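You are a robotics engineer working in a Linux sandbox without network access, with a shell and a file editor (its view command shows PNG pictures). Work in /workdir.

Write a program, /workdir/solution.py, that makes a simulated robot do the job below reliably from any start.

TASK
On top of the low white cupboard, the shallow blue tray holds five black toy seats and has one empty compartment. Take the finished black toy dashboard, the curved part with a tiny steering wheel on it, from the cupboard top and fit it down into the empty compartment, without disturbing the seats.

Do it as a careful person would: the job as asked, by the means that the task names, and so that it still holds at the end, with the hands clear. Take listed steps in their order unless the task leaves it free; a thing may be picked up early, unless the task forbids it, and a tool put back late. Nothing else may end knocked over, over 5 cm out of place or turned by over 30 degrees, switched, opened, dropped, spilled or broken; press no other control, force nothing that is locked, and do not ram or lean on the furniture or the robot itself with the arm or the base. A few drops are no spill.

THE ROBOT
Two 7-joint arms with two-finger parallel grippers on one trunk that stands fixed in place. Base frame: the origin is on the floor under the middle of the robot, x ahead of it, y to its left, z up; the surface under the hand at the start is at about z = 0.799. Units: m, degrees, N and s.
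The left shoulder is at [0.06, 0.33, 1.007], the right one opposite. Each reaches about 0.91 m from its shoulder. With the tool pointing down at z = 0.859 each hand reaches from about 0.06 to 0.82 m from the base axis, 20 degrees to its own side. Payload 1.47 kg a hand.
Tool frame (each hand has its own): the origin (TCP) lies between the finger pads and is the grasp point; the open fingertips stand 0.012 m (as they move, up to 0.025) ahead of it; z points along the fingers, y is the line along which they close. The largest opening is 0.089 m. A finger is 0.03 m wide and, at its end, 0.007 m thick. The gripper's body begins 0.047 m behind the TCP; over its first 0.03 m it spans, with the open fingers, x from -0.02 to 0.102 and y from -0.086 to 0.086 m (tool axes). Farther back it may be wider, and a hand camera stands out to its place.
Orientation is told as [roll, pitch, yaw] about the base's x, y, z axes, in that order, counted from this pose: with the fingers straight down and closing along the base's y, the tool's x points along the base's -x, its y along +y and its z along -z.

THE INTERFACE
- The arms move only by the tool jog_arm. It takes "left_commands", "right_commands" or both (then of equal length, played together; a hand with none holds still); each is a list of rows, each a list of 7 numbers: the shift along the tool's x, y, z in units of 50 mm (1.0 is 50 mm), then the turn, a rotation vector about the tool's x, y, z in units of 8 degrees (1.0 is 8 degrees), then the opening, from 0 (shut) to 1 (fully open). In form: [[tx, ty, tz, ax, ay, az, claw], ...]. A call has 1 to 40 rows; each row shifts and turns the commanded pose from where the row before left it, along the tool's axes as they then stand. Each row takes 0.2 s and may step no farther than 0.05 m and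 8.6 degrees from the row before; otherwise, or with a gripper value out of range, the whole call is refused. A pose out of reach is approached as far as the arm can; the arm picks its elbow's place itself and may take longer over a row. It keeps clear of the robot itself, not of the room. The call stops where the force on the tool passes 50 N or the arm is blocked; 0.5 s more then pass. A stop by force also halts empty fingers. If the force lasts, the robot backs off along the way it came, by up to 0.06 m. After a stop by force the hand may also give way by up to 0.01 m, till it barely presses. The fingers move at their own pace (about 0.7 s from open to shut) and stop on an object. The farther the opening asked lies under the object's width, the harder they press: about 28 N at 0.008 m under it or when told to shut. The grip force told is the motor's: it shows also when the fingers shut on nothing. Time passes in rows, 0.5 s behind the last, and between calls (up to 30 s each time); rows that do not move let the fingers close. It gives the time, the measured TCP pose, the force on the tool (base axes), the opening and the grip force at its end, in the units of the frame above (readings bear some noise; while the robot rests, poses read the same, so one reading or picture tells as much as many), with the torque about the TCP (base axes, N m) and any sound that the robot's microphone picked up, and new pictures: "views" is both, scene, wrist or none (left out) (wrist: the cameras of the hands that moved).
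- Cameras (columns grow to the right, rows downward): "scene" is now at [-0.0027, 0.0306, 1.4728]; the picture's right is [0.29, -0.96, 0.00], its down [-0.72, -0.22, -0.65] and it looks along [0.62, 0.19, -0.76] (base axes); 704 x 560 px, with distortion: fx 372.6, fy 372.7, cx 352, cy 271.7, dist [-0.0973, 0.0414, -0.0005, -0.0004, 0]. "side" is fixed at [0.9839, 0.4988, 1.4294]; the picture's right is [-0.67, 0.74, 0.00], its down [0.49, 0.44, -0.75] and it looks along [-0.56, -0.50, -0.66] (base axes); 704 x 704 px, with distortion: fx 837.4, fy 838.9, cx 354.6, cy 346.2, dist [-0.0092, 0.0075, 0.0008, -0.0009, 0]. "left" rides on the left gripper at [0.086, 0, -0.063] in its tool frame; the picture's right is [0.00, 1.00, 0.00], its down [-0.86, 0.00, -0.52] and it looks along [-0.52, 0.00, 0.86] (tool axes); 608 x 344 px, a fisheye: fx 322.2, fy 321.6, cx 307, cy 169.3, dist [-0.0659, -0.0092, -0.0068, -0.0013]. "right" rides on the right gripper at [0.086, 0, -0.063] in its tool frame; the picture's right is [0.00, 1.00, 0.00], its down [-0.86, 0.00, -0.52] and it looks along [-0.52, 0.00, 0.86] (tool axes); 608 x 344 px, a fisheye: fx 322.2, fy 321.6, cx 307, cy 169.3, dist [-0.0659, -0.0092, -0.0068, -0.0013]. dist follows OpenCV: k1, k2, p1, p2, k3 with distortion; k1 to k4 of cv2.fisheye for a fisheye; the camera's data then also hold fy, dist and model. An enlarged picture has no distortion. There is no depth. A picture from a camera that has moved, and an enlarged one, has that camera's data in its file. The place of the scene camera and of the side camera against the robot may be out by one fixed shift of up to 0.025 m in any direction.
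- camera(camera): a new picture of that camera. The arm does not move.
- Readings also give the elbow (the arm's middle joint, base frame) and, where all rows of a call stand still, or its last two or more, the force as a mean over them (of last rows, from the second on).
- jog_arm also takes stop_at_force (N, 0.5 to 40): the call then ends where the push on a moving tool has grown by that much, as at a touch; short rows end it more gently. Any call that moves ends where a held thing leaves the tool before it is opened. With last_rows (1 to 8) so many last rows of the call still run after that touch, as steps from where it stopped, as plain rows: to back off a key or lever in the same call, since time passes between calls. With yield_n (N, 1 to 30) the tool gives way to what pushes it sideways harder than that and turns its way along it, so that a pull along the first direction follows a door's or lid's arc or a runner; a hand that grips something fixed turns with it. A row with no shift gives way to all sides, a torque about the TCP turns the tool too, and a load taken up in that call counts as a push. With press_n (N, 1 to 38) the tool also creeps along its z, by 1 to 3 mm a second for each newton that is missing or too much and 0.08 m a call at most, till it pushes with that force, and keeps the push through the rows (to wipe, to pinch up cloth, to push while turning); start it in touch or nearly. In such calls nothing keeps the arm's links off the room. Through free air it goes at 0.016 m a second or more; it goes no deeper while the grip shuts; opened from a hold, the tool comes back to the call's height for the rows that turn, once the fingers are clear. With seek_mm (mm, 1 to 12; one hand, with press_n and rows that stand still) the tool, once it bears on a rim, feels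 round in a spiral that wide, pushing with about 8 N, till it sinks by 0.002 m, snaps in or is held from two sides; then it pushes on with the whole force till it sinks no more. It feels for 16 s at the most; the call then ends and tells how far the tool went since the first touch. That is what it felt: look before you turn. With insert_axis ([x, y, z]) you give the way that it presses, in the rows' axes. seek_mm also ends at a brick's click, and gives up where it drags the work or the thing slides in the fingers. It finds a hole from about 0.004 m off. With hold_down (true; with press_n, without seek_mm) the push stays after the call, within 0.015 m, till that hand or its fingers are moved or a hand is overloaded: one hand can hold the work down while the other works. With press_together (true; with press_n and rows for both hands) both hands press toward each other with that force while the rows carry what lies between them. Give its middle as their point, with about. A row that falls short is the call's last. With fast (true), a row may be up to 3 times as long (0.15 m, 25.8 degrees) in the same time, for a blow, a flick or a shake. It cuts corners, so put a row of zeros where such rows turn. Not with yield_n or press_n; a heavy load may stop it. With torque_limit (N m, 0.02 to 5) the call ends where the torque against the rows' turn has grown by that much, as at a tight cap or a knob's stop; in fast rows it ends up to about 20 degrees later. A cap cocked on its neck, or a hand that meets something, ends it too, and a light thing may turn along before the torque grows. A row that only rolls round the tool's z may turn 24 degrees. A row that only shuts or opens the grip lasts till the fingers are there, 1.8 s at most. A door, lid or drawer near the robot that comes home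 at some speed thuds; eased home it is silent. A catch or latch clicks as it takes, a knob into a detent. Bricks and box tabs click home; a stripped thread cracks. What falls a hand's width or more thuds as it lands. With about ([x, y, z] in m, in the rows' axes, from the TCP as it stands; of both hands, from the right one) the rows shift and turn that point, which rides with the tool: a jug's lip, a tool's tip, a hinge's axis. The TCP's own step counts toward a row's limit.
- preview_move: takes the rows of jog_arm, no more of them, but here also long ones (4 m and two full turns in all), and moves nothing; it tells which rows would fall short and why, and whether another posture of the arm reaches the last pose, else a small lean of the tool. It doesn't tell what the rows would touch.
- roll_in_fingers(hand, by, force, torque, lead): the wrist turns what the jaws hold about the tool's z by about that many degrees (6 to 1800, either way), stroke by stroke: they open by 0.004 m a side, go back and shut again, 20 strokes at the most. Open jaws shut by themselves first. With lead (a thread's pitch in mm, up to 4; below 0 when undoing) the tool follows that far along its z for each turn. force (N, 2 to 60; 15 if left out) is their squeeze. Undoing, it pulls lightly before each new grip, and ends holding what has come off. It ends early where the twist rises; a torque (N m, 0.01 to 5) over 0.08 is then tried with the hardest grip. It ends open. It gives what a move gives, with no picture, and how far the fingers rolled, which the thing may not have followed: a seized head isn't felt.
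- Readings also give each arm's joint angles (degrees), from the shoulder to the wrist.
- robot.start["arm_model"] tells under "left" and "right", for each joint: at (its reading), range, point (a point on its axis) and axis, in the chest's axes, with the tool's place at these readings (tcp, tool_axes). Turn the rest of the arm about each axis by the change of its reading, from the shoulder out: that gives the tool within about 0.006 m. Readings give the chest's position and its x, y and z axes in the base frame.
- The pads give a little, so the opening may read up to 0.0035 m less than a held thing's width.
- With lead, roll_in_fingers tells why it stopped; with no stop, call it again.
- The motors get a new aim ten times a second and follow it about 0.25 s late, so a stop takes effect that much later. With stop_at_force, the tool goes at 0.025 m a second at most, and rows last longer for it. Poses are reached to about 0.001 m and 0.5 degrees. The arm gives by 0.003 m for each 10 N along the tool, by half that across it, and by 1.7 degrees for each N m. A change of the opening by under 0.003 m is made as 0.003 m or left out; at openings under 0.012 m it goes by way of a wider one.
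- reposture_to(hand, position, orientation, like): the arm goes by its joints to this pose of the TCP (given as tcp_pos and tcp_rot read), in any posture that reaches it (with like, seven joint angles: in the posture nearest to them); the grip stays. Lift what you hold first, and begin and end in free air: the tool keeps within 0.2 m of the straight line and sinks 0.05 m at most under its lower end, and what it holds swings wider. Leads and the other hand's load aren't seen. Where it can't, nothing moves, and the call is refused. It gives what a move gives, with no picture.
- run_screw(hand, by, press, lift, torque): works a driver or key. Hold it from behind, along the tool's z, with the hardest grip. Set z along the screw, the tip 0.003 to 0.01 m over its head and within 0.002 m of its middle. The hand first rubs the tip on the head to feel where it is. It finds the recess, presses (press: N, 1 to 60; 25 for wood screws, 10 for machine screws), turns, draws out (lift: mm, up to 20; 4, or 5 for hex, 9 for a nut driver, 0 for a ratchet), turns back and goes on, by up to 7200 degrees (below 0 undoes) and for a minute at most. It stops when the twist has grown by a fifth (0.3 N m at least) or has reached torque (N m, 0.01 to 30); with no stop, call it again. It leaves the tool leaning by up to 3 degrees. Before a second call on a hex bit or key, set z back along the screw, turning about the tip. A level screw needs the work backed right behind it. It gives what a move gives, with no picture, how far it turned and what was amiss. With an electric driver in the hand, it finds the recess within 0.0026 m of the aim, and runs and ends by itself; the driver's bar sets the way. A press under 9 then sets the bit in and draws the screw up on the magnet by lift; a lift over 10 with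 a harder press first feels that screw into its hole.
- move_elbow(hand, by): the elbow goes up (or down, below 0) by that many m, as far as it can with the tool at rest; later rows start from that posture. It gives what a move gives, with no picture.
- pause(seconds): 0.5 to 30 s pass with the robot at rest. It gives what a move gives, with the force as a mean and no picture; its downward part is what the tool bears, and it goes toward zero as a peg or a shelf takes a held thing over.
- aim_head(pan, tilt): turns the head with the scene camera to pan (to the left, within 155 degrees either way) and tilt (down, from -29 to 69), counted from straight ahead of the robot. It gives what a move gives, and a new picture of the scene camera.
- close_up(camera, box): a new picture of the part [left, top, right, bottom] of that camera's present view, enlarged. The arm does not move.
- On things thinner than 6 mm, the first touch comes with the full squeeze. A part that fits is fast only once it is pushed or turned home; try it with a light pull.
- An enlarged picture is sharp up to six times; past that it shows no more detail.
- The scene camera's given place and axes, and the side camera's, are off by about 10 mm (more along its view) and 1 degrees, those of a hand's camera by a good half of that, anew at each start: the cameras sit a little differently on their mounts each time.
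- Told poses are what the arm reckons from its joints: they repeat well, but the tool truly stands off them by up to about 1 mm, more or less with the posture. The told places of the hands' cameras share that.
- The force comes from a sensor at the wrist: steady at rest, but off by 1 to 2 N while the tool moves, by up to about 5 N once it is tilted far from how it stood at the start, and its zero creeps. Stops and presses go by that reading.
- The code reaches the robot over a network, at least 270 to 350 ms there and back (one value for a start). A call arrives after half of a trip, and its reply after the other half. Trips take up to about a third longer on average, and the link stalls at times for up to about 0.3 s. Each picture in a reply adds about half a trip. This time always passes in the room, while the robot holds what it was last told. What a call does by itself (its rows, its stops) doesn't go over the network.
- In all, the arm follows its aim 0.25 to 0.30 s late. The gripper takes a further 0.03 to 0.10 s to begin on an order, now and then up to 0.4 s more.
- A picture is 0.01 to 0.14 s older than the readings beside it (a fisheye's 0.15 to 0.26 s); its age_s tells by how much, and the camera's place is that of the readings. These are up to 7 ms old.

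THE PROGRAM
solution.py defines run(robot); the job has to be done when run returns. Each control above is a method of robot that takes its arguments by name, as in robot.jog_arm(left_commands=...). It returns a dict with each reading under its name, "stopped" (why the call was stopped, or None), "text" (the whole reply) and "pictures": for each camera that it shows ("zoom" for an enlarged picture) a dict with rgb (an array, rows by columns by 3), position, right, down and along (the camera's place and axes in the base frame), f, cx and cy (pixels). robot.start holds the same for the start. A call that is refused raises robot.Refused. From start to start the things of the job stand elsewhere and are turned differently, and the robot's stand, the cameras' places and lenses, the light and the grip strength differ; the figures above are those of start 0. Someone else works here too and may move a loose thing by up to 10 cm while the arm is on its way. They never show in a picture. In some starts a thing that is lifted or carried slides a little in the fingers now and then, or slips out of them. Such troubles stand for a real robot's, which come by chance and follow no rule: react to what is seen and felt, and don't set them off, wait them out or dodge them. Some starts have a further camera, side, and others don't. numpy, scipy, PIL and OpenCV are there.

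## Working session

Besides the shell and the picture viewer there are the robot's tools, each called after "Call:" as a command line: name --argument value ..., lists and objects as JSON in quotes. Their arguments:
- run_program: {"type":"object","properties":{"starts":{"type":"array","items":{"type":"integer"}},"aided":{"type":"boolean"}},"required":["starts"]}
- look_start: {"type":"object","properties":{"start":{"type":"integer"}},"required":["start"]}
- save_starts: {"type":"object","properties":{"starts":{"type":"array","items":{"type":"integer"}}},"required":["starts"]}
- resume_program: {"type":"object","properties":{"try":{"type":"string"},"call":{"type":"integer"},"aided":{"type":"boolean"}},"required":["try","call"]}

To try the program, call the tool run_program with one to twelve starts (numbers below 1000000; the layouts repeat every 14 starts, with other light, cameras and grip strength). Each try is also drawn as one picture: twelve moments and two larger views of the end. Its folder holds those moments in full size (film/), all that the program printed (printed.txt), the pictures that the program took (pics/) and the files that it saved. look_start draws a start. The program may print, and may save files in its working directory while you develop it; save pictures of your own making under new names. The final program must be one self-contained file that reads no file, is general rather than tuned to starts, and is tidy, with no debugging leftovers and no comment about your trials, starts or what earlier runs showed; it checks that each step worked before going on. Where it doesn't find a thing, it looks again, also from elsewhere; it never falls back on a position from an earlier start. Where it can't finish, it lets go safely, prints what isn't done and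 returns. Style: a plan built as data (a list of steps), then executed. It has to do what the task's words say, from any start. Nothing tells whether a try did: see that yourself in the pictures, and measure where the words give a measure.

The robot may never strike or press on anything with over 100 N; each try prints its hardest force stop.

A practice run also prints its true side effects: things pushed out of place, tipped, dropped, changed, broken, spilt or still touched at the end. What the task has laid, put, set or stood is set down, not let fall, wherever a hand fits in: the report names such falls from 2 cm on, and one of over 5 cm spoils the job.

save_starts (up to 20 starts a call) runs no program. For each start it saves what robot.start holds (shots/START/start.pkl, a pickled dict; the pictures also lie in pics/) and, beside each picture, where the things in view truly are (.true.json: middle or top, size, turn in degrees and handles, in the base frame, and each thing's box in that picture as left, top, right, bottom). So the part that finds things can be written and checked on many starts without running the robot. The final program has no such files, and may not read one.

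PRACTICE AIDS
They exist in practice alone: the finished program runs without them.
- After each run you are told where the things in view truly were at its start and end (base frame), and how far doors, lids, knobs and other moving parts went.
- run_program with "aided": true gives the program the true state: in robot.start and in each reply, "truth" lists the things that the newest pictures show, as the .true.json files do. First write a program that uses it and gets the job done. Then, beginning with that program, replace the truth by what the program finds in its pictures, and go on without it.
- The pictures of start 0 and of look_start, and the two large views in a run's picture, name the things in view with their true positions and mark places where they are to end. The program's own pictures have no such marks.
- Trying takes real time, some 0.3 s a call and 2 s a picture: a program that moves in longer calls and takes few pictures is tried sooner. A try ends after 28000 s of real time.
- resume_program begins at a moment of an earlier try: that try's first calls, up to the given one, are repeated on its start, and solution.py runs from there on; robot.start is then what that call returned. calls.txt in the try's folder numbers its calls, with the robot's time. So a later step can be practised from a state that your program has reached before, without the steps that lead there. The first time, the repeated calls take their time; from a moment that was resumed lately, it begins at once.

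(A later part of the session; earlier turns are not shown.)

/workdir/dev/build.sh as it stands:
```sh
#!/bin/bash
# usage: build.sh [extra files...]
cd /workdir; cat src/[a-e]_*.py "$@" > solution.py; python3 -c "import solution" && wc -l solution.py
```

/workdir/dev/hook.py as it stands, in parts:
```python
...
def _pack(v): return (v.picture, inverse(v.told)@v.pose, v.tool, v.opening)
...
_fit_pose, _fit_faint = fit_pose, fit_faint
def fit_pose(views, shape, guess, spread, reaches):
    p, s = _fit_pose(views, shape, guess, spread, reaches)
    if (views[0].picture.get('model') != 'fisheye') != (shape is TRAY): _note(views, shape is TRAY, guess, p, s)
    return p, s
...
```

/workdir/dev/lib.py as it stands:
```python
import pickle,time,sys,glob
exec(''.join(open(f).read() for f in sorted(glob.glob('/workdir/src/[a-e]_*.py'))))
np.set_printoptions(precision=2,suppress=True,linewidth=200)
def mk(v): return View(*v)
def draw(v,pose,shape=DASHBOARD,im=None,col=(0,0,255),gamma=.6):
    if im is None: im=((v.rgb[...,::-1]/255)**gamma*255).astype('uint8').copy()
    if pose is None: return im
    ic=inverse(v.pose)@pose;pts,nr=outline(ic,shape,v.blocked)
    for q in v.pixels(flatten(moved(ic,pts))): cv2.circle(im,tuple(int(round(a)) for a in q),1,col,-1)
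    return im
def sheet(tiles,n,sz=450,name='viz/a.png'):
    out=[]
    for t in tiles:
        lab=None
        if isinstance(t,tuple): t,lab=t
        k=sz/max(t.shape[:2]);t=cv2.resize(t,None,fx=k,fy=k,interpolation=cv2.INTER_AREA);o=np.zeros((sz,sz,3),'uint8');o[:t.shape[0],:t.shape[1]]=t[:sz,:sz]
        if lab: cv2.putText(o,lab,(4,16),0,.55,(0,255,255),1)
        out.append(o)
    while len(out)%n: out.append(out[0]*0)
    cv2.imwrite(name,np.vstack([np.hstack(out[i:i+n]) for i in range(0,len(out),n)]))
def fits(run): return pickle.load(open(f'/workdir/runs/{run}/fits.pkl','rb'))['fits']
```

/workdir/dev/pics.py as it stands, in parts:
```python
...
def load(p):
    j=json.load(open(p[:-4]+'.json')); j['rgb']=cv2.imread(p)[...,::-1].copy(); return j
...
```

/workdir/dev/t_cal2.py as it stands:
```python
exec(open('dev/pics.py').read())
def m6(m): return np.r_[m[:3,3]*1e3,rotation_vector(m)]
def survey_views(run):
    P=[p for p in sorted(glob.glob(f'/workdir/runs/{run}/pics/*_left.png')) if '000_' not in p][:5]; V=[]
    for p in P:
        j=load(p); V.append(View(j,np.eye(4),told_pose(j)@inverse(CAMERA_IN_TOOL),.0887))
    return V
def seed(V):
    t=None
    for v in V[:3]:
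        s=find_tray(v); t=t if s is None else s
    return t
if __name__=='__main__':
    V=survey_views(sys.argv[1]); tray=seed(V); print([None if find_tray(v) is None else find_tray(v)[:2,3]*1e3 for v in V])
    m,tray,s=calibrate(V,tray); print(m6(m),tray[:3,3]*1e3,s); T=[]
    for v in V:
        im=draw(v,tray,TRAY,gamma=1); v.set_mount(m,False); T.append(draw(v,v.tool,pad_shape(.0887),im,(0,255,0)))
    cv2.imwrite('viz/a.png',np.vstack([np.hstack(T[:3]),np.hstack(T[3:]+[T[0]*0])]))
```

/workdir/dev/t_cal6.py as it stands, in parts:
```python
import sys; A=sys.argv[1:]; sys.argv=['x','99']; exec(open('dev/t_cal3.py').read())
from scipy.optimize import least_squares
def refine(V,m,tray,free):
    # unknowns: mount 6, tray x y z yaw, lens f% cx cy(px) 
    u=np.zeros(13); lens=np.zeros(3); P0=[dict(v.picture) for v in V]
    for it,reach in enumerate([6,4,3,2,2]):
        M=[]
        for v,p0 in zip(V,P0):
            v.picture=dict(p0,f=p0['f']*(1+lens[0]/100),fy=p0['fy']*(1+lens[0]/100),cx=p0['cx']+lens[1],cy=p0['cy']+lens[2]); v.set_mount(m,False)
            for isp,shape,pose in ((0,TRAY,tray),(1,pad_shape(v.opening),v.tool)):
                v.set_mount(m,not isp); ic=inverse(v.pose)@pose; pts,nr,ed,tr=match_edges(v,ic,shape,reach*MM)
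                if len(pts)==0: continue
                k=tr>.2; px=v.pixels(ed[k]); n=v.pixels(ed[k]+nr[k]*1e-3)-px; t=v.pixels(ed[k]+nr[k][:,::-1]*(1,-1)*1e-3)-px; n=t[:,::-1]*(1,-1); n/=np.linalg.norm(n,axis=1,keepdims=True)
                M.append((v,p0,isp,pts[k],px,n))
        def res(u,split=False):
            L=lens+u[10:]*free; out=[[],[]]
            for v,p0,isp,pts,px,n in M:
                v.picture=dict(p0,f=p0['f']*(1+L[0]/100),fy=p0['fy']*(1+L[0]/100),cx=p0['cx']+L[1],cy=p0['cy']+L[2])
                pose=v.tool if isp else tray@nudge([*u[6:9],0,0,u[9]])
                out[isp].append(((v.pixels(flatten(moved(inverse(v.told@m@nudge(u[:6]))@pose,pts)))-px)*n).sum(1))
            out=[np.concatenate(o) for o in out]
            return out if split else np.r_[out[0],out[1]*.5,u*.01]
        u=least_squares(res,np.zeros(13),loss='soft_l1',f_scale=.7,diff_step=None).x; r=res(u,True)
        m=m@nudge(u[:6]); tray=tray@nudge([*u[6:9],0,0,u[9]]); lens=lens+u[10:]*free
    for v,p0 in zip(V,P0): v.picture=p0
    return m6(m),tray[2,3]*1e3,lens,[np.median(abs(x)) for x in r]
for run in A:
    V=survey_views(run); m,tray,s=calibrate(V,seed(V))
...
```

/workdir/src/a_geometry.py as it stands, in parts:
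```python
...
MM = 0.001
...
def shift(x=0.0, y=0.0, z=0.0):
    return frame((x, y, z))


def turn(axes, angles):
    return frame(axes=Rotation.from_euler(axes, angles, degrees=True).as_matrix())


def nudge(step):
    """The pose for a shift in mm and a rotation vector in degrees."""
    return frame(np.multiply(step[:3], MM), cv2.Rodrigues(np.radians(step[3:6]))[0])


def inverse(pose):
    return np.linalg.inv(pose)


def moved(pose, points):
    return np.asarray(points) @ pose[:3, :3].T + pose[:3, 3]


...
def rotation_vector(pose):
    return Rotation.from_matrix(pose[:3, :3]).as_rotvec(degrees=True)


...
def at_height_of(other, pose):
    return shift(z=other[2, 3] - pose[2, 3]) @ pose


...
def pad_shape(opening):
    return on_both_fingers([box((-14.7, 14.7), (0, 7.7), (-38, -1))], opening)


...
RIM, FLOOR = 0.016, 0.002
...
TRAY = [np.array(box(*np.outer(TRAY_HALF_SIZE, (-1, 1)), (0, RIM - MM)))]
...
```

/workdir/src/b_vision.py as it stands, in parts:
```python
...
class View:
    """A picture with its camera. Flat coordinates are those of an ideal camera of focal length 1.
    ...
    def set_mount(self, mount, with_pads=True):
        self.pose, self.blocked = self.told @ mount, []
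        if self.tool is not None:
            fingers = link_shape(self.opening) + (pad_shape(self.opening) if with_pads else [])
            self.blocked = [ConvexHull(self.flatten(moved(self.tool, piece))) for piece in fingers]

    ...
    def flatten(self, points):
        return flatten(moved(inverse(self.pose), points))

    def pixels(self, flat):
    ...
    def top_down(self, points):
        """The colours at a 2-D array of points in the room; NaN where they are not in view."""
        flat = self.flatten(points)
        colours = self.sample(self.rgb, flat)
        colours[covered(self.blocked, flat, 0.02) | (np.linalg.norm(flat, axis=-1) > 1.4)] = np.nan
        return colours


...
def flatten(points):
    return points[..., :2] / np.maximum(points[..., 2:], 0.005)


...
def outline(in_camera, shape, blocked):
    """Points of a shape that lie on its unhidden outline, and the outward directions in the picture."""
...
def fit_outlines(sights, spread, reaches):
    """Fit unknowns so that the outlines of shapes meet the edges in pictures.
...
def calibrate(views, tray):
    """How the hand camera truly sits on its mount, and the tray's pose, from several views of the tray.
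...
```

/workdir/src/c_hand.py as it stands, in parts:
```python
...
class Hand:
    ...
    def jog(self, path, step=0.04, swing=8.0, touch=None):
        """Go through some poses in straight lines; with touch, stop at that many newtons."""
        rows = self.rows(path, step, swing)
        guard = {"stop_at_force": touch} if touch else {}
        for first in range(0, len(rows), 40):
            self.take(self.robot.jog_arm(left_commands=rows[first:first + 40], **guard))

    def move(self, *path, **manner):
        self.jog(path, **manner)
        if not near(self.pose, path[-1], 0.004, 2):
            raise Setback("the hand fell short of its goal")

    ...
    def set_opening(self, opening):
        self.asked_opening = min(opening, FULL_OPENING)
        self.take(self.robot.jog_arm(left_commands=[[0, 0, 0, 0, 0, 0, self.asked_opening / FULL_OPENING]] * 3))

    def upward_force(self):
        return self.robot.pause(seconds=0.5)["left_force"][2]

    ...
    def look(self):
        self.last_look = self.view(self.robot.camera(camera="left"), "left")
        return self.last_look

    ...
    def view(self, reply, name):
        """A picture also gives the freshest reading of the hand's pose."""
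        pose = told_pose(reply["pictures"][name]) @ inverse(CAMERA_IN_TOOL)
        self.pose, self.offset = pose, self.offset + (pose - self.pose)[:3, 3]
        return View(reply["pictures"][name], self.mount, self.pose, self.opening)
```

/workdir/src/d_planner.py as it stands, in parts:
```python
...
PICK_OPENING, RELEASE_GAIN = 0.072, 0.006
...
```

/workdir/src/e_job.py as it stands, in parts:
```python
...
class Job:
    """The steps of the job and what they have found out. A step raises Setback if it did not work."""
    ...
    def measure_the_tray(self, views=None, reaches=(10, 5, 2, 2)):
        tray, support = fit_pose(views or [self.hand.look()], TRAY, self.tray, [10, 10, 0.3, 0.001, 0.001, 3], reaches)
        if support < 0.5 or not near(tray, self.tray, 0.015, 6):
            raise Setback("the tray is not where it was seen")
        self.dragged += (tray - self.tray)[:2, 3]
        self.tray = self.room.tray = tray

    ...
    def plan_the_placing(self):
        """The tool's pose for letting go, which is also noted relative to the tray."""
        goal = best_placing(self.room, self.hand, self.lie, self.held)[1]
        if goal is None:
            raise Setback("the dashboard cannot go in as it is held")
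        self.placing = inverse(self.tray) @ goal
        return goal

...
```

View /workdir/viz/a.png

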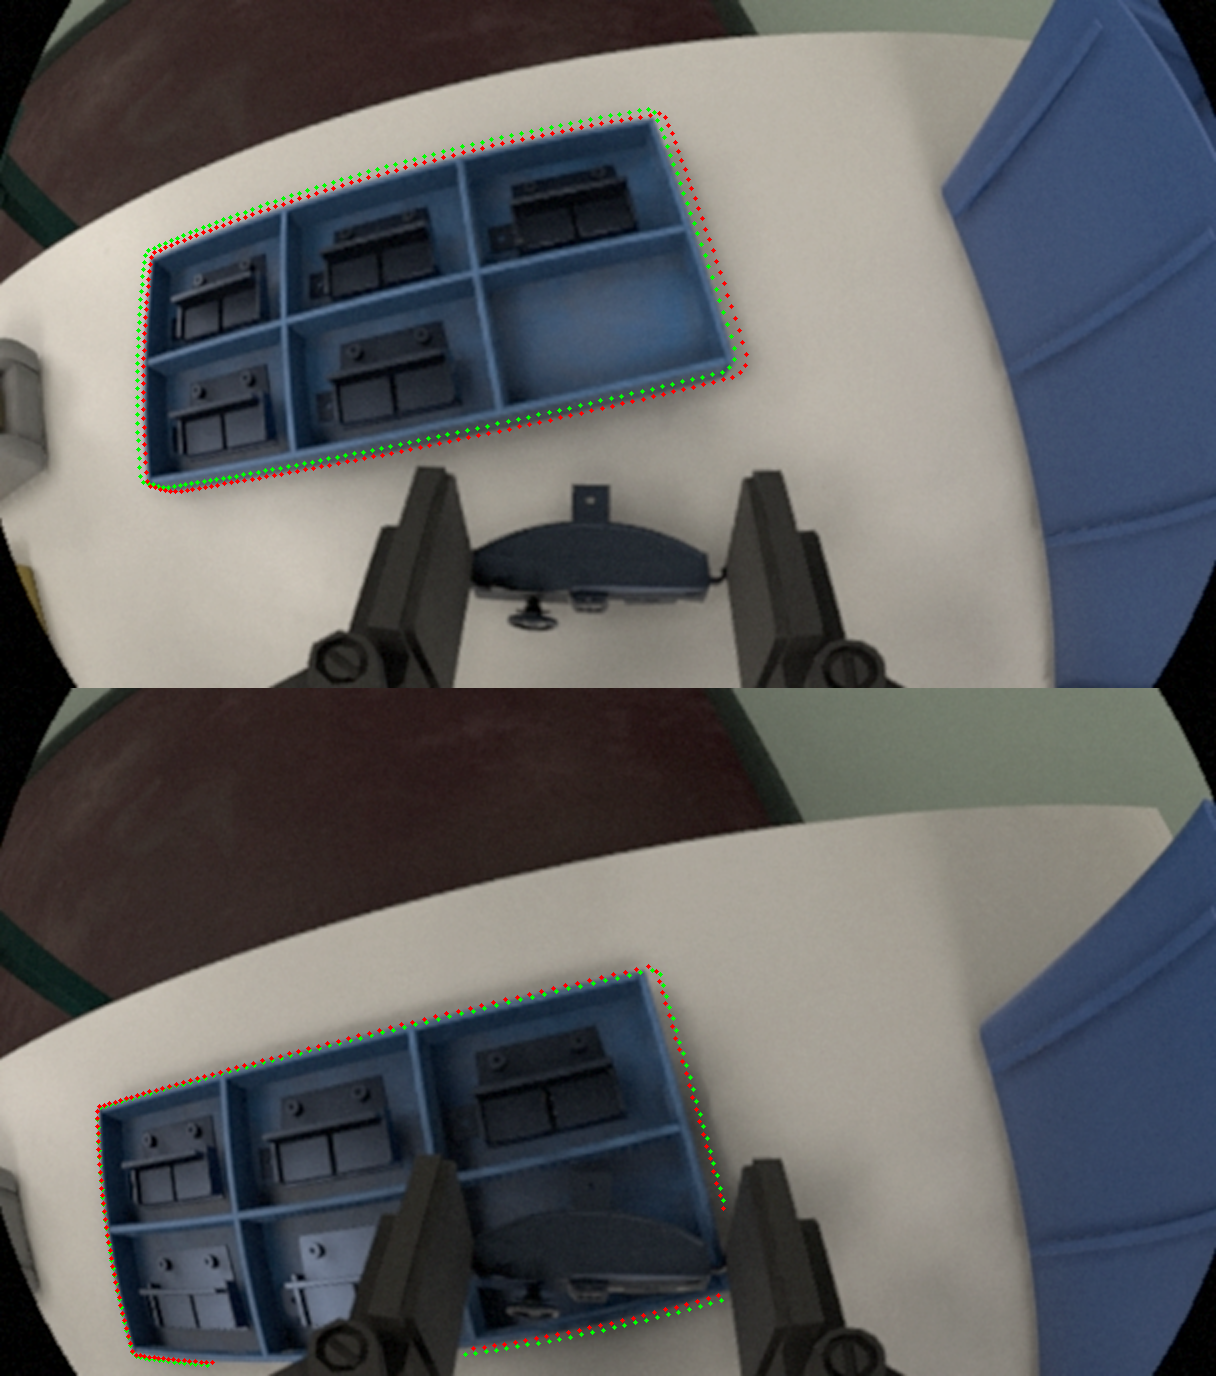

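```bash
cd /workdir; cat > dev/mk_tr.py <<'E'
__name__='x'; exec(open('dev/t_cal2.py').read())
TR={}
for n in range(14):
    for f in glob.glob(f'shots/{n}/**/*.true.json',recursive=True):
        for t in json.load(open(f)):
            if t['name']=='blue packing tray': TR[n]=t['centre']
S=[]; seen=set()
for run in sorted(glob.glob('runs/03*')+glob.glob('runs/021*')+glob.glob('runs/019*')):
    n=int(run.split('start')[1])
    if n in seen: continue
    D=pickle.load(open(run+'/fits.pkl','rb'))
    F=[f for f in D['fits'] if f['tray'] and len(f['views'])==1 and f['step'] in('measure_the_tray','fit_it_in')][:2]
    if len(F)<2: continue
    seen.add(n); V=survey_views(run[5:])
    S.append(dict(run=run[5:],n=n,survey=[(v.picture,np.eye(4),v.tool,v.opening) for v in V],seed=seed(V),near=[f['views'][0] for f in F],true=TR.get(n%14)))
pickle.dump(S,open('dev/trays.pkl','wb')); print(len(S),TR)
E
python3 dev/mk_tr.py
```

```text
Traceback (most recent call last):
  File "/workdir/dev/mk_tr.py", line 6, in <module>
    if t['name']=='blue packing tray': TR[n]=t['centre']
       ~^^^^^^^^
TypeError: string indices must be integers, not 'str'
```

```bash
cd /workdir; sed -i "s/for t in json.load(open(f)):/d=json.load(open(f))\n        for t in (d if isinstance(d,list) else d['things']):/" dev/mk_tr.py; python3 dev/mk_tr.py
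```

```text
47 {0: [0.761, 0.06, 0.808], 1: [0.76, -0.005, 0.808], 2: [0.71, 0.025, 0.808], 4: [0.71, 0.126, 0.808], 5: [0.71, 0.02, 0.808], 12: [0.714, 0.06, 0.808]}
```

```bash
cd /workdir; cat > dev/t_tr2.py <<'E'
exec(open('dev/lib.py').read()); cv2.setNumThreads(1)
TRUE=np.array([(761,60),(760,-5),(710,25),(760,52),(710,126),(710,20),(778,60),(752,60),(810,75),(802,60),(850,60),(773,10),(714,60),(760,10)])
S=pickle.load(open('dev/trays.pkl','rb'))
_match=match_edges
def white(v):
    c=v.rgb.reshape(-1,3); l=c.min(1); return np.median(c[l>=np.percentile(l,85)],axis=0)
def chan(v,kind):
    key='_c'+kind
    if not hasattr(v,key):
        c=v.rgb/white(v); R,G,B=np.moveaxis(c,-1,0)
        if kind=='diff': im=cv2.GaussianBlur(np.clip(.45-(B-R),0,1),(0,0),.8)
        if kind=='ratio': im=cv2.GaussianBlur(np.clip((R+.02)/(B+.02),0,1)**2,(0,0),.8)
        if kind=='ratio1': im=cv2.GaussianBlur(np.clip((R+.02)/(B+.02)-.3,0,.7),(0,0),.8)
        if kind=='lin': im=cv2.GaussianBlur(R,(0,0),.8)
        if kind=='sqrt': im=cv2.GaussianBlur(np.sqrt(R),(0,0),.8)
        if kind=='rb': im=cv2.GaussianBlur(np.clip(2*R-B+.15,0,2),(0,0),.8)
        if kind=='rb3': im=cv2.GaussianBlur(np.clip(1.5*R-B+.25,0,2),(0,0),.8)
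        setattr(v,key,im.astype('f4'))
    return getattr(v,key)
def match_edges(view,ic,shape,reach):
    if shape is not TRAY or KIND=='old': return _match(view,ic,shape,reach)
    keep=view.light; view.light=chan(view,KIND)
    try: return _match(view,ic,shape,reach)
    finally: view.light=keep
def evaluate(verbose=False):
    E=[]
    for s in S:
        V=[View(*v) for v in s['survey']]; m,tray,sup=calibrate(V,s['seed']); t=np.r_[TRUE[s['n']%14],800]; row=[*(tray[:3,3]*1e3-t),sup]
        for p,_,tool,op in s['near']:
            tray,sup=fit_pose([View(p,m,tool,op)],TRAY,tray,[10,10,.3,.001,.001,3],(10,5,2,2)); row+=[*(tray[:3,3]*1e3-t),sup]
        E.append(row)
        if verbose: print(s['run'],np.round(row,1))
    return np.array(E)
if __name__=='__main__':
  for KIND in sys.argv[1:]:
    E=evaluate(); np.save(f'/tmp/tr_{KIND}.npy',E)
    print(KIND,'\n mean',E.mean(0),'\n std ',E.std(0),'\n max ',abs(E-E.mean(0)).max(0),'min sup',E[:,3::4].min(0),'stage-hover',(E[:,4:7]-E[:,8:11]).std(0),flush=True)
E
(python3 dev/t_tr2.py old diff ratio sqrt > /tmp/a0 &  python3 dev/t_tr2.py ratio1 lin rb rb3 > /tmp/a1; wait); cat /tmp/a0 /tmp/a1
```

```text
old 
 mean [ 0.18 -0.35 -0.1   0.88 -0.22 -0.72  0.05  0.97 -0.1  -0.82  0.24  0.95] 
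 std  [0.87 0.87 0.6  0.03 0.78 1.07 0.6  0.07 0.74 1.05 0.7  0.04] 
 max  [2.52 1.98 1.78 0.1  1.62 3.43 2.15 0.43 1.29 3.01 2.87 0.19] min sup [0.78 0.55 0.76] stage-hover [0.23 0.25 0.23]
diff 
 mean [ 0.57 -0.12  0.16  0.66  0.58 -0.26 -0.18  0.66  0.02 -0.34 -0.12  0.79] 
 std  [0.89 0.83 0.62 0.04 1.04 0.87 0.58 0.16 0.76 1.   0.6  0.09] 
 max  [2.29 1.95 1.87 0.1  2.26 2.39 2.01 0.45 1.57 3.71 2.04 0.34] min sup [0.56 0.21 0.45] stage-hover [0.82 0.68 0.3 ]
ratio 
 mean [ 1.06 -0.57 -1.51  0.85  0.53 -0.67 -1.19  0.95  0.19 -0.86 -0.8   0.96] 
 std  [0.91 0.84 0.72 0.03 0.83 0.86 0.71 0.07 0.74 0.9  0.8  0.03] 
 max  [2.71 1.93 2.51 0.13 1.62 2.   2.66 0.3  1.69 2.12 3.33 0.1 ] min sup [0.72 0.65 0.86] stage-hover [0.41 0.39 0.3 ]
sqrt 
 mean [ 1.54 -1.   -2.88  0.67  0.65  0.53 -2.69  0.55 -0.69  0.87 -2.82  0.66] 
 std  [0.92 0.89 0.77 0.04 1.03 1.34 0.74 0.09 0.84 1.35 0.79 0.07] 
 max  [2.65 1.94 1.8  0.14 2.77 3.88 2.06 0.27 1.73 3.98 2.47 0.14] min sup [0.53 0.37 0.52] stage-hover [0.57 0.44 0.18]
ratio1 
 mean [ 1.61 -0.91 -2.86  0.82  1.04 -0.56 -2.35  0.87  0.38 -0.65 -1.72  0.9 ] 
 std  [0.94 0.84 0.86 0.05 0.87 0.83 0.86 0.11 0.77 0.95 0.92 0.09] 
 max  [2.56 1.91 2.99 0.13 1.65 1.85 2.74 0.32 1.85 2.27 3.28 0.37] min sup [0.68 0.54 0.54] stage-hover [0.54 0.53 0.34]
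lin 
 mean [ 0.77 -0.62 -1.25  0.86  0.19 -0.57 -0.83  0.92 -0.05 -0.53 -0.73  0.81] 
 std  [0.88 0.88 0.67 0.03 0.78 1.02 0.63 0.07 0.75 1.15 0.75 0.1 ] 
 max  [2.54 1.9  1.73 0.13 1.57 2.85 2.44 0.25 1.6  2.83 2.95 0.19] min sup [0.73 0.67 0.62] stage-hover [0.38 0.42 0.3 ]
rb 
 mean [ 0.67 -0.45 -0.83  0.87  0.12 -0.56 -0.55  0.96  0.01 -0.62 -0.31  0.97] 
 std  [0.88 0.86 0.66 0.03 0.79 0.95 0.63 0.06 0.72 0.93 0.75 0.03] 
 max  [2.51 1.92 1.95 0.1  1.52 2.43 2.45 0.26 1.44 2.54 3.21 0.09] min sup [0.77 0.7  0.88] stage-hover [0.31 0.3  0.28]
rb3 
 mean [ 0.63 -0.36 -0.61  0.87  0.16 -0.52 -0.46  0.93 -0.02 -0.53 -0.23  0.97] 
 std  [0.88 0.86 0.64 0.03 0.81 0.95 0.6  0.08 0.73 0.94 0.72 0.03] 
 max  [2.55 1.96 1.87 0.1  1.67 2.49 2.42 0.23 1.4  2.61 3.19 0.09] min sup [0.77 0.7  0.88] stage-hover [0.35 0.31 0.29]
```

```bash
cd /workdir; cat > dev/t_tr3.py <<'E'
__name__='x'; exec(open('dev/t_tr2.py').read())
def ridge(v,tray,a,b,n):
    t=np.linspace(0,1,40)[:,None,None]; off=np.linspace(-5,5,101)
    P=np.array(a)*(1-t)+np.array(b)*t+off[None,:,None]*MM*np.array(n)
    c=v.top_down(moved(tray,P))[...,2]; ok=np.isfinite(c).all(1)
    if ok.sum()<8: return np.nan
    p=np.median(c[ok]-c[ok].mean(1,keepdims=True),axis=0)
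    return off[15:-15][(-gaussian_filter1d(p,8,order=2,mode='nearest'))[15:-15].argmax()]
for KIND in sys.argv[1:]:
    E=[]
    for s in S:
        V=[View(*v) for v in s['survey']]; m,tray,sup=calibrate(V,s['seed']); row=[]
        for p,_,tool,op in s['near']:
            v=View(p,m,tool,op); tray,sup=fit_pose([v],TRAY,tray,[10,10,.3,.001,.001,3],(10,5,2,2))
            T=tray if tray[1,0]>0 else tray@turn('z',180)
            row+=[ridge(v,T,(-.031,-.04,RIM),(-.031,.0,RIM),(1,0,0)),ridge(v,T,(.031,-.04,RIM),(.031,.04,RIM),(1,0,0)),ridge(v,T,(-.09,0,RIM),(-.03,0,RIM),(0,1,0))]
        E.append(row)
    E=np.array(E); w=np.argsort(-np.nan_to_num(abs(E-np.nanmedian(E,0))[:,3:]).max(1))[:3]
    print(KIND,'med',np.nanmedian(E,0),'std',np.nanstd(E,0),*[f"\n    {S[i]['run']} {E[i]}" for i in w],flush=True)
E
(python3 dev/t_tr3.py old diff ratio > /tmp/a0 &  python3 dev/t_tr3.py lin rb rb3 > /tmp/a1; wait); cat /tmp/a0 /tmp/a1
```

```text
old med [ 0.3  0.   0.4  0.3 -0.1  0.1] std [0.55 0.34 0.12 0.53 0.32 0.13] 
    021_start67 [3.1 1.6 0.4 3.3 1.6 0.1] 
    032_start122 [2.8 1.3 0.7 2.  0.7 0.1] 
    032_start125 [ 0.3 -0.2  0.7  0.  -0.6  0.3]
diff med [-0.1 -0.4  0.9 -0.1 -0.5  0.1] std [0.35 0.72 0.7  0.57 0.55 0.19] 
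    021_start67 [-1.  -2.8  0.   3.3  1.3 -0.5] 
    032_start122 [-1.5 -3.3  0.7 -1.4 -3.1 -0.7] 
    021_start66 [-0.8 -2.2  0.3 -0.6 -1.8  0.2]
ratio med [0.5 0.6 0.5 0.7 0.5 0.2] std [0.17 0.31 0.24 0.36 0.27 0.17] 
    021_start67 [ 0.8 -0.1  0.6  2.8  1.5  0.1] 
    031_start113 [ 0.4 -0.1  0.7  0.4  0.   0.2] 
    032_start125 [ 0.2 -0.1  0.7  0.3  0.   0.3]
lin med [0.4 0.4 0.3 0.4 0.3 0. ] std [0.47 0.3  0.13 0.62 0.39 0.33] 
    021_start67 [2.3 1.2 0.4 3.  1.6 0.1] 
    032_start122 [2.2 1.2 0.4 2.  1.2 0.1] 
    032_start121 [-0.8 -0.5  0.2 -1.1 -0.7 -0.9]
rb med [0.2 0.1 0.4 0.3 0.  0.1] std [0.37 0.26 0.17 0.41 0.29 0.14] 
    021_start67 [2.2 1.  0.5 2.8 1.4 0.1] 
    021_start61 [0.5 0.5 0.3 0.6 0.4 0.1] 
    030_start110 [ 0.2  0.2  0.4  0.1 -0.1 -0.3]
rb3 med [ 0.2  0.   0.5  0.1 -0.1  0.1] std [0.38 0.24 0.2  0.41 0.28 0.13] 
    021_start67 [2.1 0.9 0.5 2.7 1.3 0.1] 
    021_start63 [ 0.  -0.2  0.4 -0.1 -0.5  0. ] 
    030_start107 [-0.2 -0.2  0.8 -0.2 -0.5 -0.1]
```

```bash
cd /workdir; cat > dev/t_tr4.py <<'E'
__name__='x'; exec(open('dev/t_tr2.py').read()); KIND=sys.argv[2]
s=[s for s in S if s['n']==int(sys.argv[1])][0]
V=[View(*v) for v in s['survey']]; m,tray,sup=calibrate(V,s['seed']); print(m[:3,3]*1e3,rotation_vector(m),tray[:3,3]*1e3,sup); T=[]
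def pic(v,tray):
    im=cv2.resize(((v.rgb[...,::-1]/255)**.7*255).astype('uint8'),None,fx=2,fy=2,interpolation=cv2.INTER_CUBIC)
    v.set_mount(m,False)
    for pose,shape,col in ((tray,TRAY,(0,0,255)),(v.tool,pad_shape(v.opening),(0,255,0))):
        ic=inverse(v.pose)@pose;pts,nr=outline(ic,shape,v.blocked)
        for q in v.pixels(flatten(moved(ic,pts)))*2+.5: cv2.circle(im,tuple(int(round(a)) for a in q),1,col,-1)
    return im
T.append(pic(V[0],tray))
for p,_,tool,op in s['near']:
    v=View(p,m,tool,op); tray,sup=fit_pose([v],TRAY,tray,[10,10,.3,.001,.001,3],(10,5,2,2)); print(tray[:3,3]*1e3,sup)
T.append(pic(v,tray))
cv2.imwrite('viz/a.png',np.vstack(T))
E
python3 dev/t_tr4.py 67 rb
```

```text
[ 2.14  2.76 -8.8 ] [ 0.52  0.61 -1.93] [776.18   8.37 797.73] 0.781581
[772.72   7.84 797.  ] 0.76805943
[772.88   6.84 796.48] 0.8822315
```

View /workdir/viz/a.png

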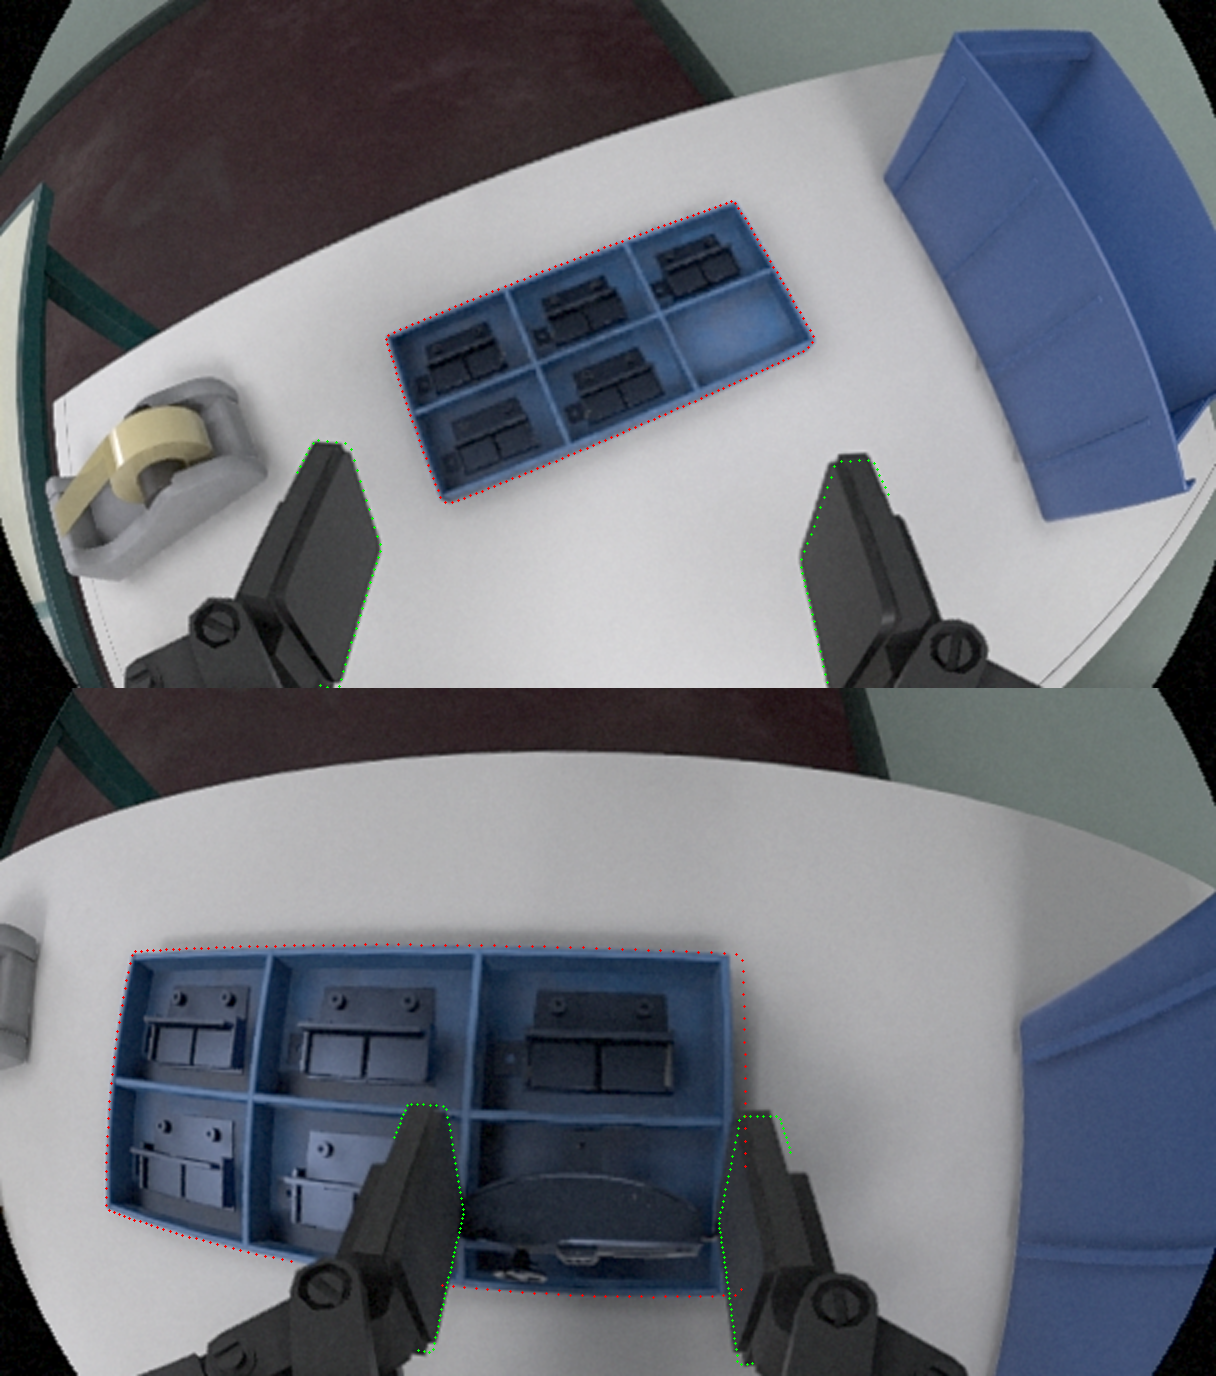

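```bash
cd /workdir; cat > dev/t_tr5.py <<'E'
import sys; A=sys.argv[1:]; sys.argv=['x']; exec(open('dev/t_tr3.py').read()); KIND='rb'
src=open('dev/t_cal6.py').read(); exec(src[src.index('from scipy'):src.index('for run in A')].replace('return m6(m),tray[2,3]*1e3,lens,','return m,tray,lens,'))
def lensed(p,L): return dict(p,f=p['f']*(1+L[0]/100),fy=p['fy']*(1+L[0]/100),cx=p['cx']+L[1],cy=p['cy']+L[2])
E=[]
for s in S[int(A[0])::2]:
    V=[View(*v) for v in s['survey']]; m0,tray0,sup=calibrate(V,s['seed']); row=[]
    for free in ((0,0,0),(1,1,1)):
        m,tray,L,r=refine(V,m0,tray0,np.array(free)); z0=tray[2,3]*1e3-800
        for p,_,tool,op in s['near']:
            v=View(lensed(p,L),m,tool,op); tray,sup=fit_pose([v],TRAY,tray,[10,10,.3,.001,.001,3],(10,5,2,2))
        T=tray if tray[1,0]>0 else tray@turn('z',180)
        f6,s6=fit_pose([v],TRAY,tray,[10,10,10,5,5,3],(8,5,3,2,2))
        row+=[z0,tray[2,3]*1e3-800,ridge(v,T,(-.031,-.04,RIM),(-.031,.0,RIM),(1,0,0)),*rotation_vector(f6@inverse(tray))[:2],r[1]]
    E.append([s['n'],*row,*L,*rotation_vector(m),m[2,3]*1e3])
np.save(f'/tmp/l{A[0]}.npy',E)
E
(python3 dev/t_tr5.py 0 &  python3 dev/t_tr5.py 1; wait); python3 -c "
import numpy as np; np.set_printoptions(precision=2,suppress=True,linewidth=200)
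E=np.vstack([np.load('/tmp/l0.npy'),np.load('/tmp/l1.npy')])
print('z0 z ridge tiltx tilty padres | same with lens | f cx cy rot3 mz'); print(E[:,1:].mean(0)); print(E[:,1:].std(0))
for r in E[np.argsort(-np.hypot(E[:,14],E[:,15]))[:6]]: print(int(r[0]),r[1:].round(1))
print(np.corrcoef(E[:,13:].T).round(1))"
```

```text
z0 z ridge tiltx tilty padres | same with lens | f cx cy rot3 mz
[-0.82 -0.44   nan -0.35  0.15  0.25 -0.44 -0.06   nan -0.08  0.43  0.24 -0.31  1.37 -0.52  0.07  0.23 -0.    1.19]
[0.66 0.68  nan 0.18 0.32 0.08 0.66 0.65  nan 0.25 0.46 0.02 0.35 2.99 4.33 0.84 0.71 0.36 7.48]
100 [ -0.5   0.5   0.2  -0.3  -0.1   0.4   0.3   0.6   0.2  -0.9   1.1   0.2  -0.5  -6.5 -13.6   3.   -0.8  -0.1  -2.6]
112 [ -1.2  -1.1   0.6  -0.7  -0.4   0.2   0.4   0.1   0.3  -0.9   0.3   0.2  -0.9  -0.5 -13.7   2.   -0.8   0.4  -6.3]
67 [ -0.8  -2.2   2.6  -0.8   0.1   0.7  -1.3  -2.6  -0.2  -0.    1.7   0.2   0.6  12.7  -5.1   1.4   2.6  -1.5 -10.8]
104 [ -0.7   0.3   0.7  -0.6  -0.1   0.3  -0.7   0.9   0.2  -0.4   1.    0.3   0.    3.7 -10.    2.2   1.1  -0.2   2.4]
121 [-1.4 -0.1  0.  -0.1  0.5  0.3 -0.7 -0.2  0.   0.1 -0.   0.2 -0.8 -3.1  9.6 -2.2 -1.   0.1  3.4]
66 [ 0.2 -1.2  0.5 -0.8  0.2  0.3  0.7 -0.4 -0.1 -0.1  0.5  0.3 -0.6  4.9  6.6 -1.1  1.   0.1  7. ]
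[[ 1.   0.5 -0.   0.1  0.5 -0.4  0.3]
 [ 0.5  1.   0.2 -0.   0.9 -0.3  0. ]
 [-0.   0.2  1.  -0.9  0.2  0.2  0.2]
 [ 0.1 -0.  -0.9  1.   0.  -0.2 -0.2]
 [ 0.5  0.9  0.2  0.   1.  -0.3  0. ]
 [-0.4 -0.3  0.2 -0.2 -0.3  1.  -0. ]
 [ 0.3  0.   0.2 -0.2  0.  -0.   1. ]]
```

```bash
cd /workdir; cat > dev/t_tr6.py <<'E'
import sys; A=sys.argv[1:]; sys.argv=['x']; exec(open('dev/t_tr3.py').read()); KIND='rb'
def m6(m): return np.r_[m[:3,3]*1e3,rotation_vector(m)]
E=[]
for s in S[int(A[0])::2]:
    V=[View(*v) for v in s['survey']]; m,tray,sup=calibrate(V,s['seed'])
    for v in V: v.set_mount(m,False)
    u,sp=fit_outlines([(v,pad_shape(v.opening),lambda u,v=v: inverse(v.pose@nudge(u))@v.tool) for v in V],[6,6,6,1,1,1],[4,3,2,1.5,1])
    for v in V: v.set_mount(m)
    w,st=fit_outlines([(v,TRAY,lambda u,v=v: inverse(v.pose@nudge(u))@tray@nudge([*u[6:9],0,0,u[9]])) for v in V],[6,6,6,1,1,1,20,20,.001,5],[8,5,3,3,2])
    E.append([s['n'],*m6(m),*u,sp,*w[:6],st])
np.save(f'/tmp/l{A[0]}.npy',E)
E
(python3 dev/t_tr6.py 0 &  python3 dev/t_tr6.py 1; wait); python3 -c "
import numpy as np; np.set_printoptions(precision=2,suppress=True,linewidth=200)
E=np.vstack([np.load('/tmp/l0.npy'),np.load('/tmp/l1.npy')])
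print('mount6 | pads-only d6 s | tray-only d6 s'); print(E[:,1:].mean(0)); print(E[:,1:].std(0))
for r in E:
  if r[0] in (67,122,44,64,65,100,112,104): print(int(r[0]),r[1:].round(1))
print(np.corrcoef(E[:,1:7].T,E[:,7:13].T)[:6,6:].round(1))"
```

```text
mount6 | pads-only d6 s | tray-only d6 s
[ 1.05  0.17  0.47  0.06 -0.03 -0.03 -0.2  -0.19  0.22 -0.05  0.07 -0.01  0.61  0.84 -0.18 -0.1  -0.05 -0.13  0.    0.92]
[2.83 3.24 7.73 0.35 0.38 0.41 0.28 0.27 0.46 0.1  0.08 0.15 0.03 1.23 1.69 0.5  0.28 0.2  0.07 0.05]
64 [ -2.5  -0.8 -14.7   0.3  -0.5   0.2  -0.4  -0.7   1.3  -0.1   0.1   0.    0.6   1.4   0.7  -0.3   0.   -0.2  -0.    0.9]
65 [  1.9  -2.9 -13.9   0.2  -0.3   0.1  -0.4   0.2   0.5   0.1   0.1  -0.    0.6  -0.4  -2.1  -1.7  -0.4   0.1   0.1   0.8]
67 [ 2.1  2.8 -8.8  0.5  0.6 -1.9  1.2 -0.1 -1.1 -0.3 -0.   0.9  0.6  7.1 -6.4 -0.6 -1.2 -1.1  0.4  0.7]
100 [ 0.1  1.8 -1.8  0.6  0.5 -0.2 -0.1 -0.1 -1.  -0.1  0.  -0.2  0.6  0.6 -5.5 -0.9 -0.8 -0.2  0.   0.8]
104 [-0.3  2.3  2.8  0.5  0.4 -0.3 -0.1 -0.1 -0.3 -0.1  0.1 -0.   0.6  3.7 -2.2 -0.2 -0.4 -0.6  0.   0.9]
112 [ 4.5  3.3 -7.6 -0.2 -0.8  0.4 -0.3  0.   0.3  0.1 -0.  -0.3  0.6  1.8 -2.5 -1.4 -0.4 -0.3 -0.1  0.8]
122 [ 2.4 -7.5 -8.1 -0.2  0.2 -0.4 -0.   0.3  0.3  0.1  0.   0.   0.6 -0.9 -1.8 -1.3 -0.3  0.2 -0.   0.9]
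[[ 0.  -0.1  0.1 -0.  -0.1 -0.1]
 [-0.1 -0.3 -0.1 -0.6  0.2  0. ]
 [ 0.1 -0.1 -0.2 -0.2 -0.2 -0.1]
 [ 0.1 -0.2  0.  -0.  -0.   0.2]
 [ 0.2  0.2 -0.4 -0.  -0.   0.3]
 [-0.7 -0.3  0.5  0.2  0.3 -0.7]]
```

```bash
cd /workdir; cat > dev/t_tr7.py <<'E'
import sys; A=sys.argv[1:]; sys.argv=['x']; exec(open('dev/t_tr3.py').read()); KIND='rb'
def m6(m): return np.r_[m[:3,3]*1e3,rotation_vector(m)]
for n in A:
    s=[s for s in S if s['n']==int(n)][0]
    V=[View(*v) for v in s['survey']]; m,tray,sup=calibrate(V,s['seed'])
    for k in range(2):
      for v in V: v.set_mount(m,False)
      u,sp=fit_outlines([(v,pad_shape(v.opening),lambda u,v=v: inverse(v.pose@nudge(u))@v.tool) for v in V],[6,6,6,1,1,1],[4,3,2,1.5,1]); m=m@nudge(u)
    print(n,m6(m),TRUE[int(n)%14]); tray=shift(*TRUE[int(n)%14]*MM,.8)@turn('z',89.8)
    for v in V+[View(p,m,t,o) for p,_,t,o in s['near']]:
        v.set_mount(m); p,su=fit_pose([v],TRAY,tray,[20,20,10,.001,.001,5],[12,8,5,3,2,2]); 
        d=inverse(v.pose)[:3,:3]@(p-tray)[:3,3]
        print('  ',(p-tray)[:3,3]*1e3,'yaw %.2f'%rotation_vector(inverse(tray)@p)[2],'in cam',d*1e3,'at',moved(inverse(v.pose),tray[:3,3])*1e3,round(su,2))
E
python3 dev/t_tr7.py 67 123 100
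```

```text
67 [ 3.66  2.4  -9.87  0.1   0.44 -1.02] [773  10]
   [ 0.84 -1.33 -2.31] yaw 0.24 in cam [ 0.85 -0.43  2.63] at [ -7.66   5.69 306.48] 1.0
   [ 1.45  0.64 -0.05] yaw 0.53 in cam [-1.21  0.79  0.65] at [  0.34  -5.97 347.31] 0.97
   [ 2.21 -2.72 -2.29] yaw 0.32 in cam [1.67 1.06 3.69] at [-14.87  -2.87 342.45] 0.99
   [ 3.37 -3.67 -5.14] yaw 0.81 in cam [ 0.98 -4.89  5.13] at [-171.88 -181.93  368.12] 0.91
   [ 2.82 -3.94  2.49] yaw 0.49 in cam [ 2.89 -3.91 -2.46] at [  65.04 -206.87  370.92] 0.93
   [ 0.18 -1.55 -3.84] yaw 0.11 in cam [1.51 0.73 3.79] at [-64.91 -34.78 179.68] 0.98
   [-0.17 -1.36 -3.7 ] yaw 0.04 in cam [1.29 1.06 3.58] at [-66.97  22.22 159.47] 0.98
123 [  1.73  -6.09 -12.92  -0.59  -0.06  -0.21] [773  10]
   [ 1.55  0.05 -0.31] yaw 0.17 in cam [-0.65 -1.22  0.77] at [ 10.84  43.67 299.37] 1.0
   [ 0.98 -0.4  -0.62] yaw 0.16 in cam [-0.49 -0.16  1.12] at [  0.4    0.68 352.24] 0.96
   [ 2.65 -0.89  0.61] yaw 0.16 in cam [ 2.36 -1.18  1.09] at [ -4.02   3.85 350.83] 1.0
   [ 2.88 -0.47 -2.41] yaw 0.51 in cam [-1.34 -2.62  2.38] at [-171.54 -170.4   368.87] 0.89
   [ 2.52 -0.72  0.18] yaw 0.24 in cam [-0.17 -2.61 -0.2 ] at [  62.62 -198.58  371.69] 0.9
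   [ 1.39 -0.41 -0.86] yaw 0.33 in cam [ 0.41 -1.19  1.12] at [-63.63 -26.57 182.87] 0.87
   [ 1.02 -0.75 -0.15] yaw 0.18 in cam [ 0.75 -0.98  0.31] at [-64.54  29.54 164.89] 0.99
100 [-0.13  1.73 -2.79  0.5   0.56 -0.32] [710  25]
   [-1.16 -1.56 -2.17] yaw 0.05 in cam [1.89 1.13 1.92] at [  0.79  24.78 291.09] 1.0
   [ 0.59 -1.82 -2.17] yaw 0.15 in cam [ 0.63 -1.21  2.55] at [ -3.35   1.18 341.51] 0.95
   [ 0.63 -2.98 -1.53] yaw -0.04 in cam [1.41 2.08 2.3 ] at [ -7.34   1.54 339.65] 0.99
   [ 2.44 -0.59 -3.69] yaw 0.32 in cam [-1.14 -2.23  3.7 ] at [-183.04 -164.49  361.42] 0.77
   [ 1.07 -1.51 -1.52] yaw 0.13 in cam [ 1.04 -1.51  1.54] at [  56.5  -204.09  364.52] 0.89
   [-0.81 -2.34 -0.28] yaw 0.04 in cam [2.46 0.28 0.28] at [-69.68 -23.64 169.91] 0.98
   [-0.95 -2.26  0.2 ] yaw 0.11 in cam [ 2.43  0.35 -0.22] at [-71.47  38.33 149.17] 0.93
```

```bash
cd /workdir; cat > dev/x_feel.py <<'E'

def fit_it_in(self):
    hand, hover = self.hand, shift(z=0.006)
    goal = self.plan_the_placing()
    hand.move(at_height_of(hand.pose, goal), step=0.02)
    hand.move(hover @ goal, touch=5)
    self.measure_the_tray()
    if True:
        V = [self.hand.last_look]; tray, s = _fit_pose(V, TRAY, self.tray, [10, 10, 5, 0.001, 0.001, 3], (10, 5, 3, 2, 2))
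        self.tray = self.room.tray = at_height_of(self.tray, tray)
    goal = self.tray @ self.placing
    f0 = hand.upward_force(); hand.move(shift(z=0.002) @ goal, step=0.002); R = []
    for k in range(14):
        f = hand.upward_force() - f0; R.append((hand.robot.pause(seconds=.5)['left_tcp_pos'][2], f))
        if f > 1.2: break
        hand.jog([shift(z=-0.0007) @ hand.pose])
    v = hand.look(); pickle.dump(dict(R=R, view=_pack(v), tray=self.tray), open('feel.pkl', 'wb'))
    print('FEEL', np.round(np.array(R[-3:]) * (1e3, 1), 1).tolist(), 'gap %.1f' % ((moved(v.tool, np.vstack(pad_shape(hand.opening)))[:, 2].min() - self.tray[2, 3] - RIM) * 1e3))
    hand.set_opening(hand.opening + RELEASE_GAIN); hand.move(shift(z=0.04) @ hand.pose, step=0.015)
Job.fit_it_in = fit_it_in
PLAN = PLAN[:10]
E
dev/build.sh dev/hook.py dev/x_feel.py
```

```text
1244 solution.py
```

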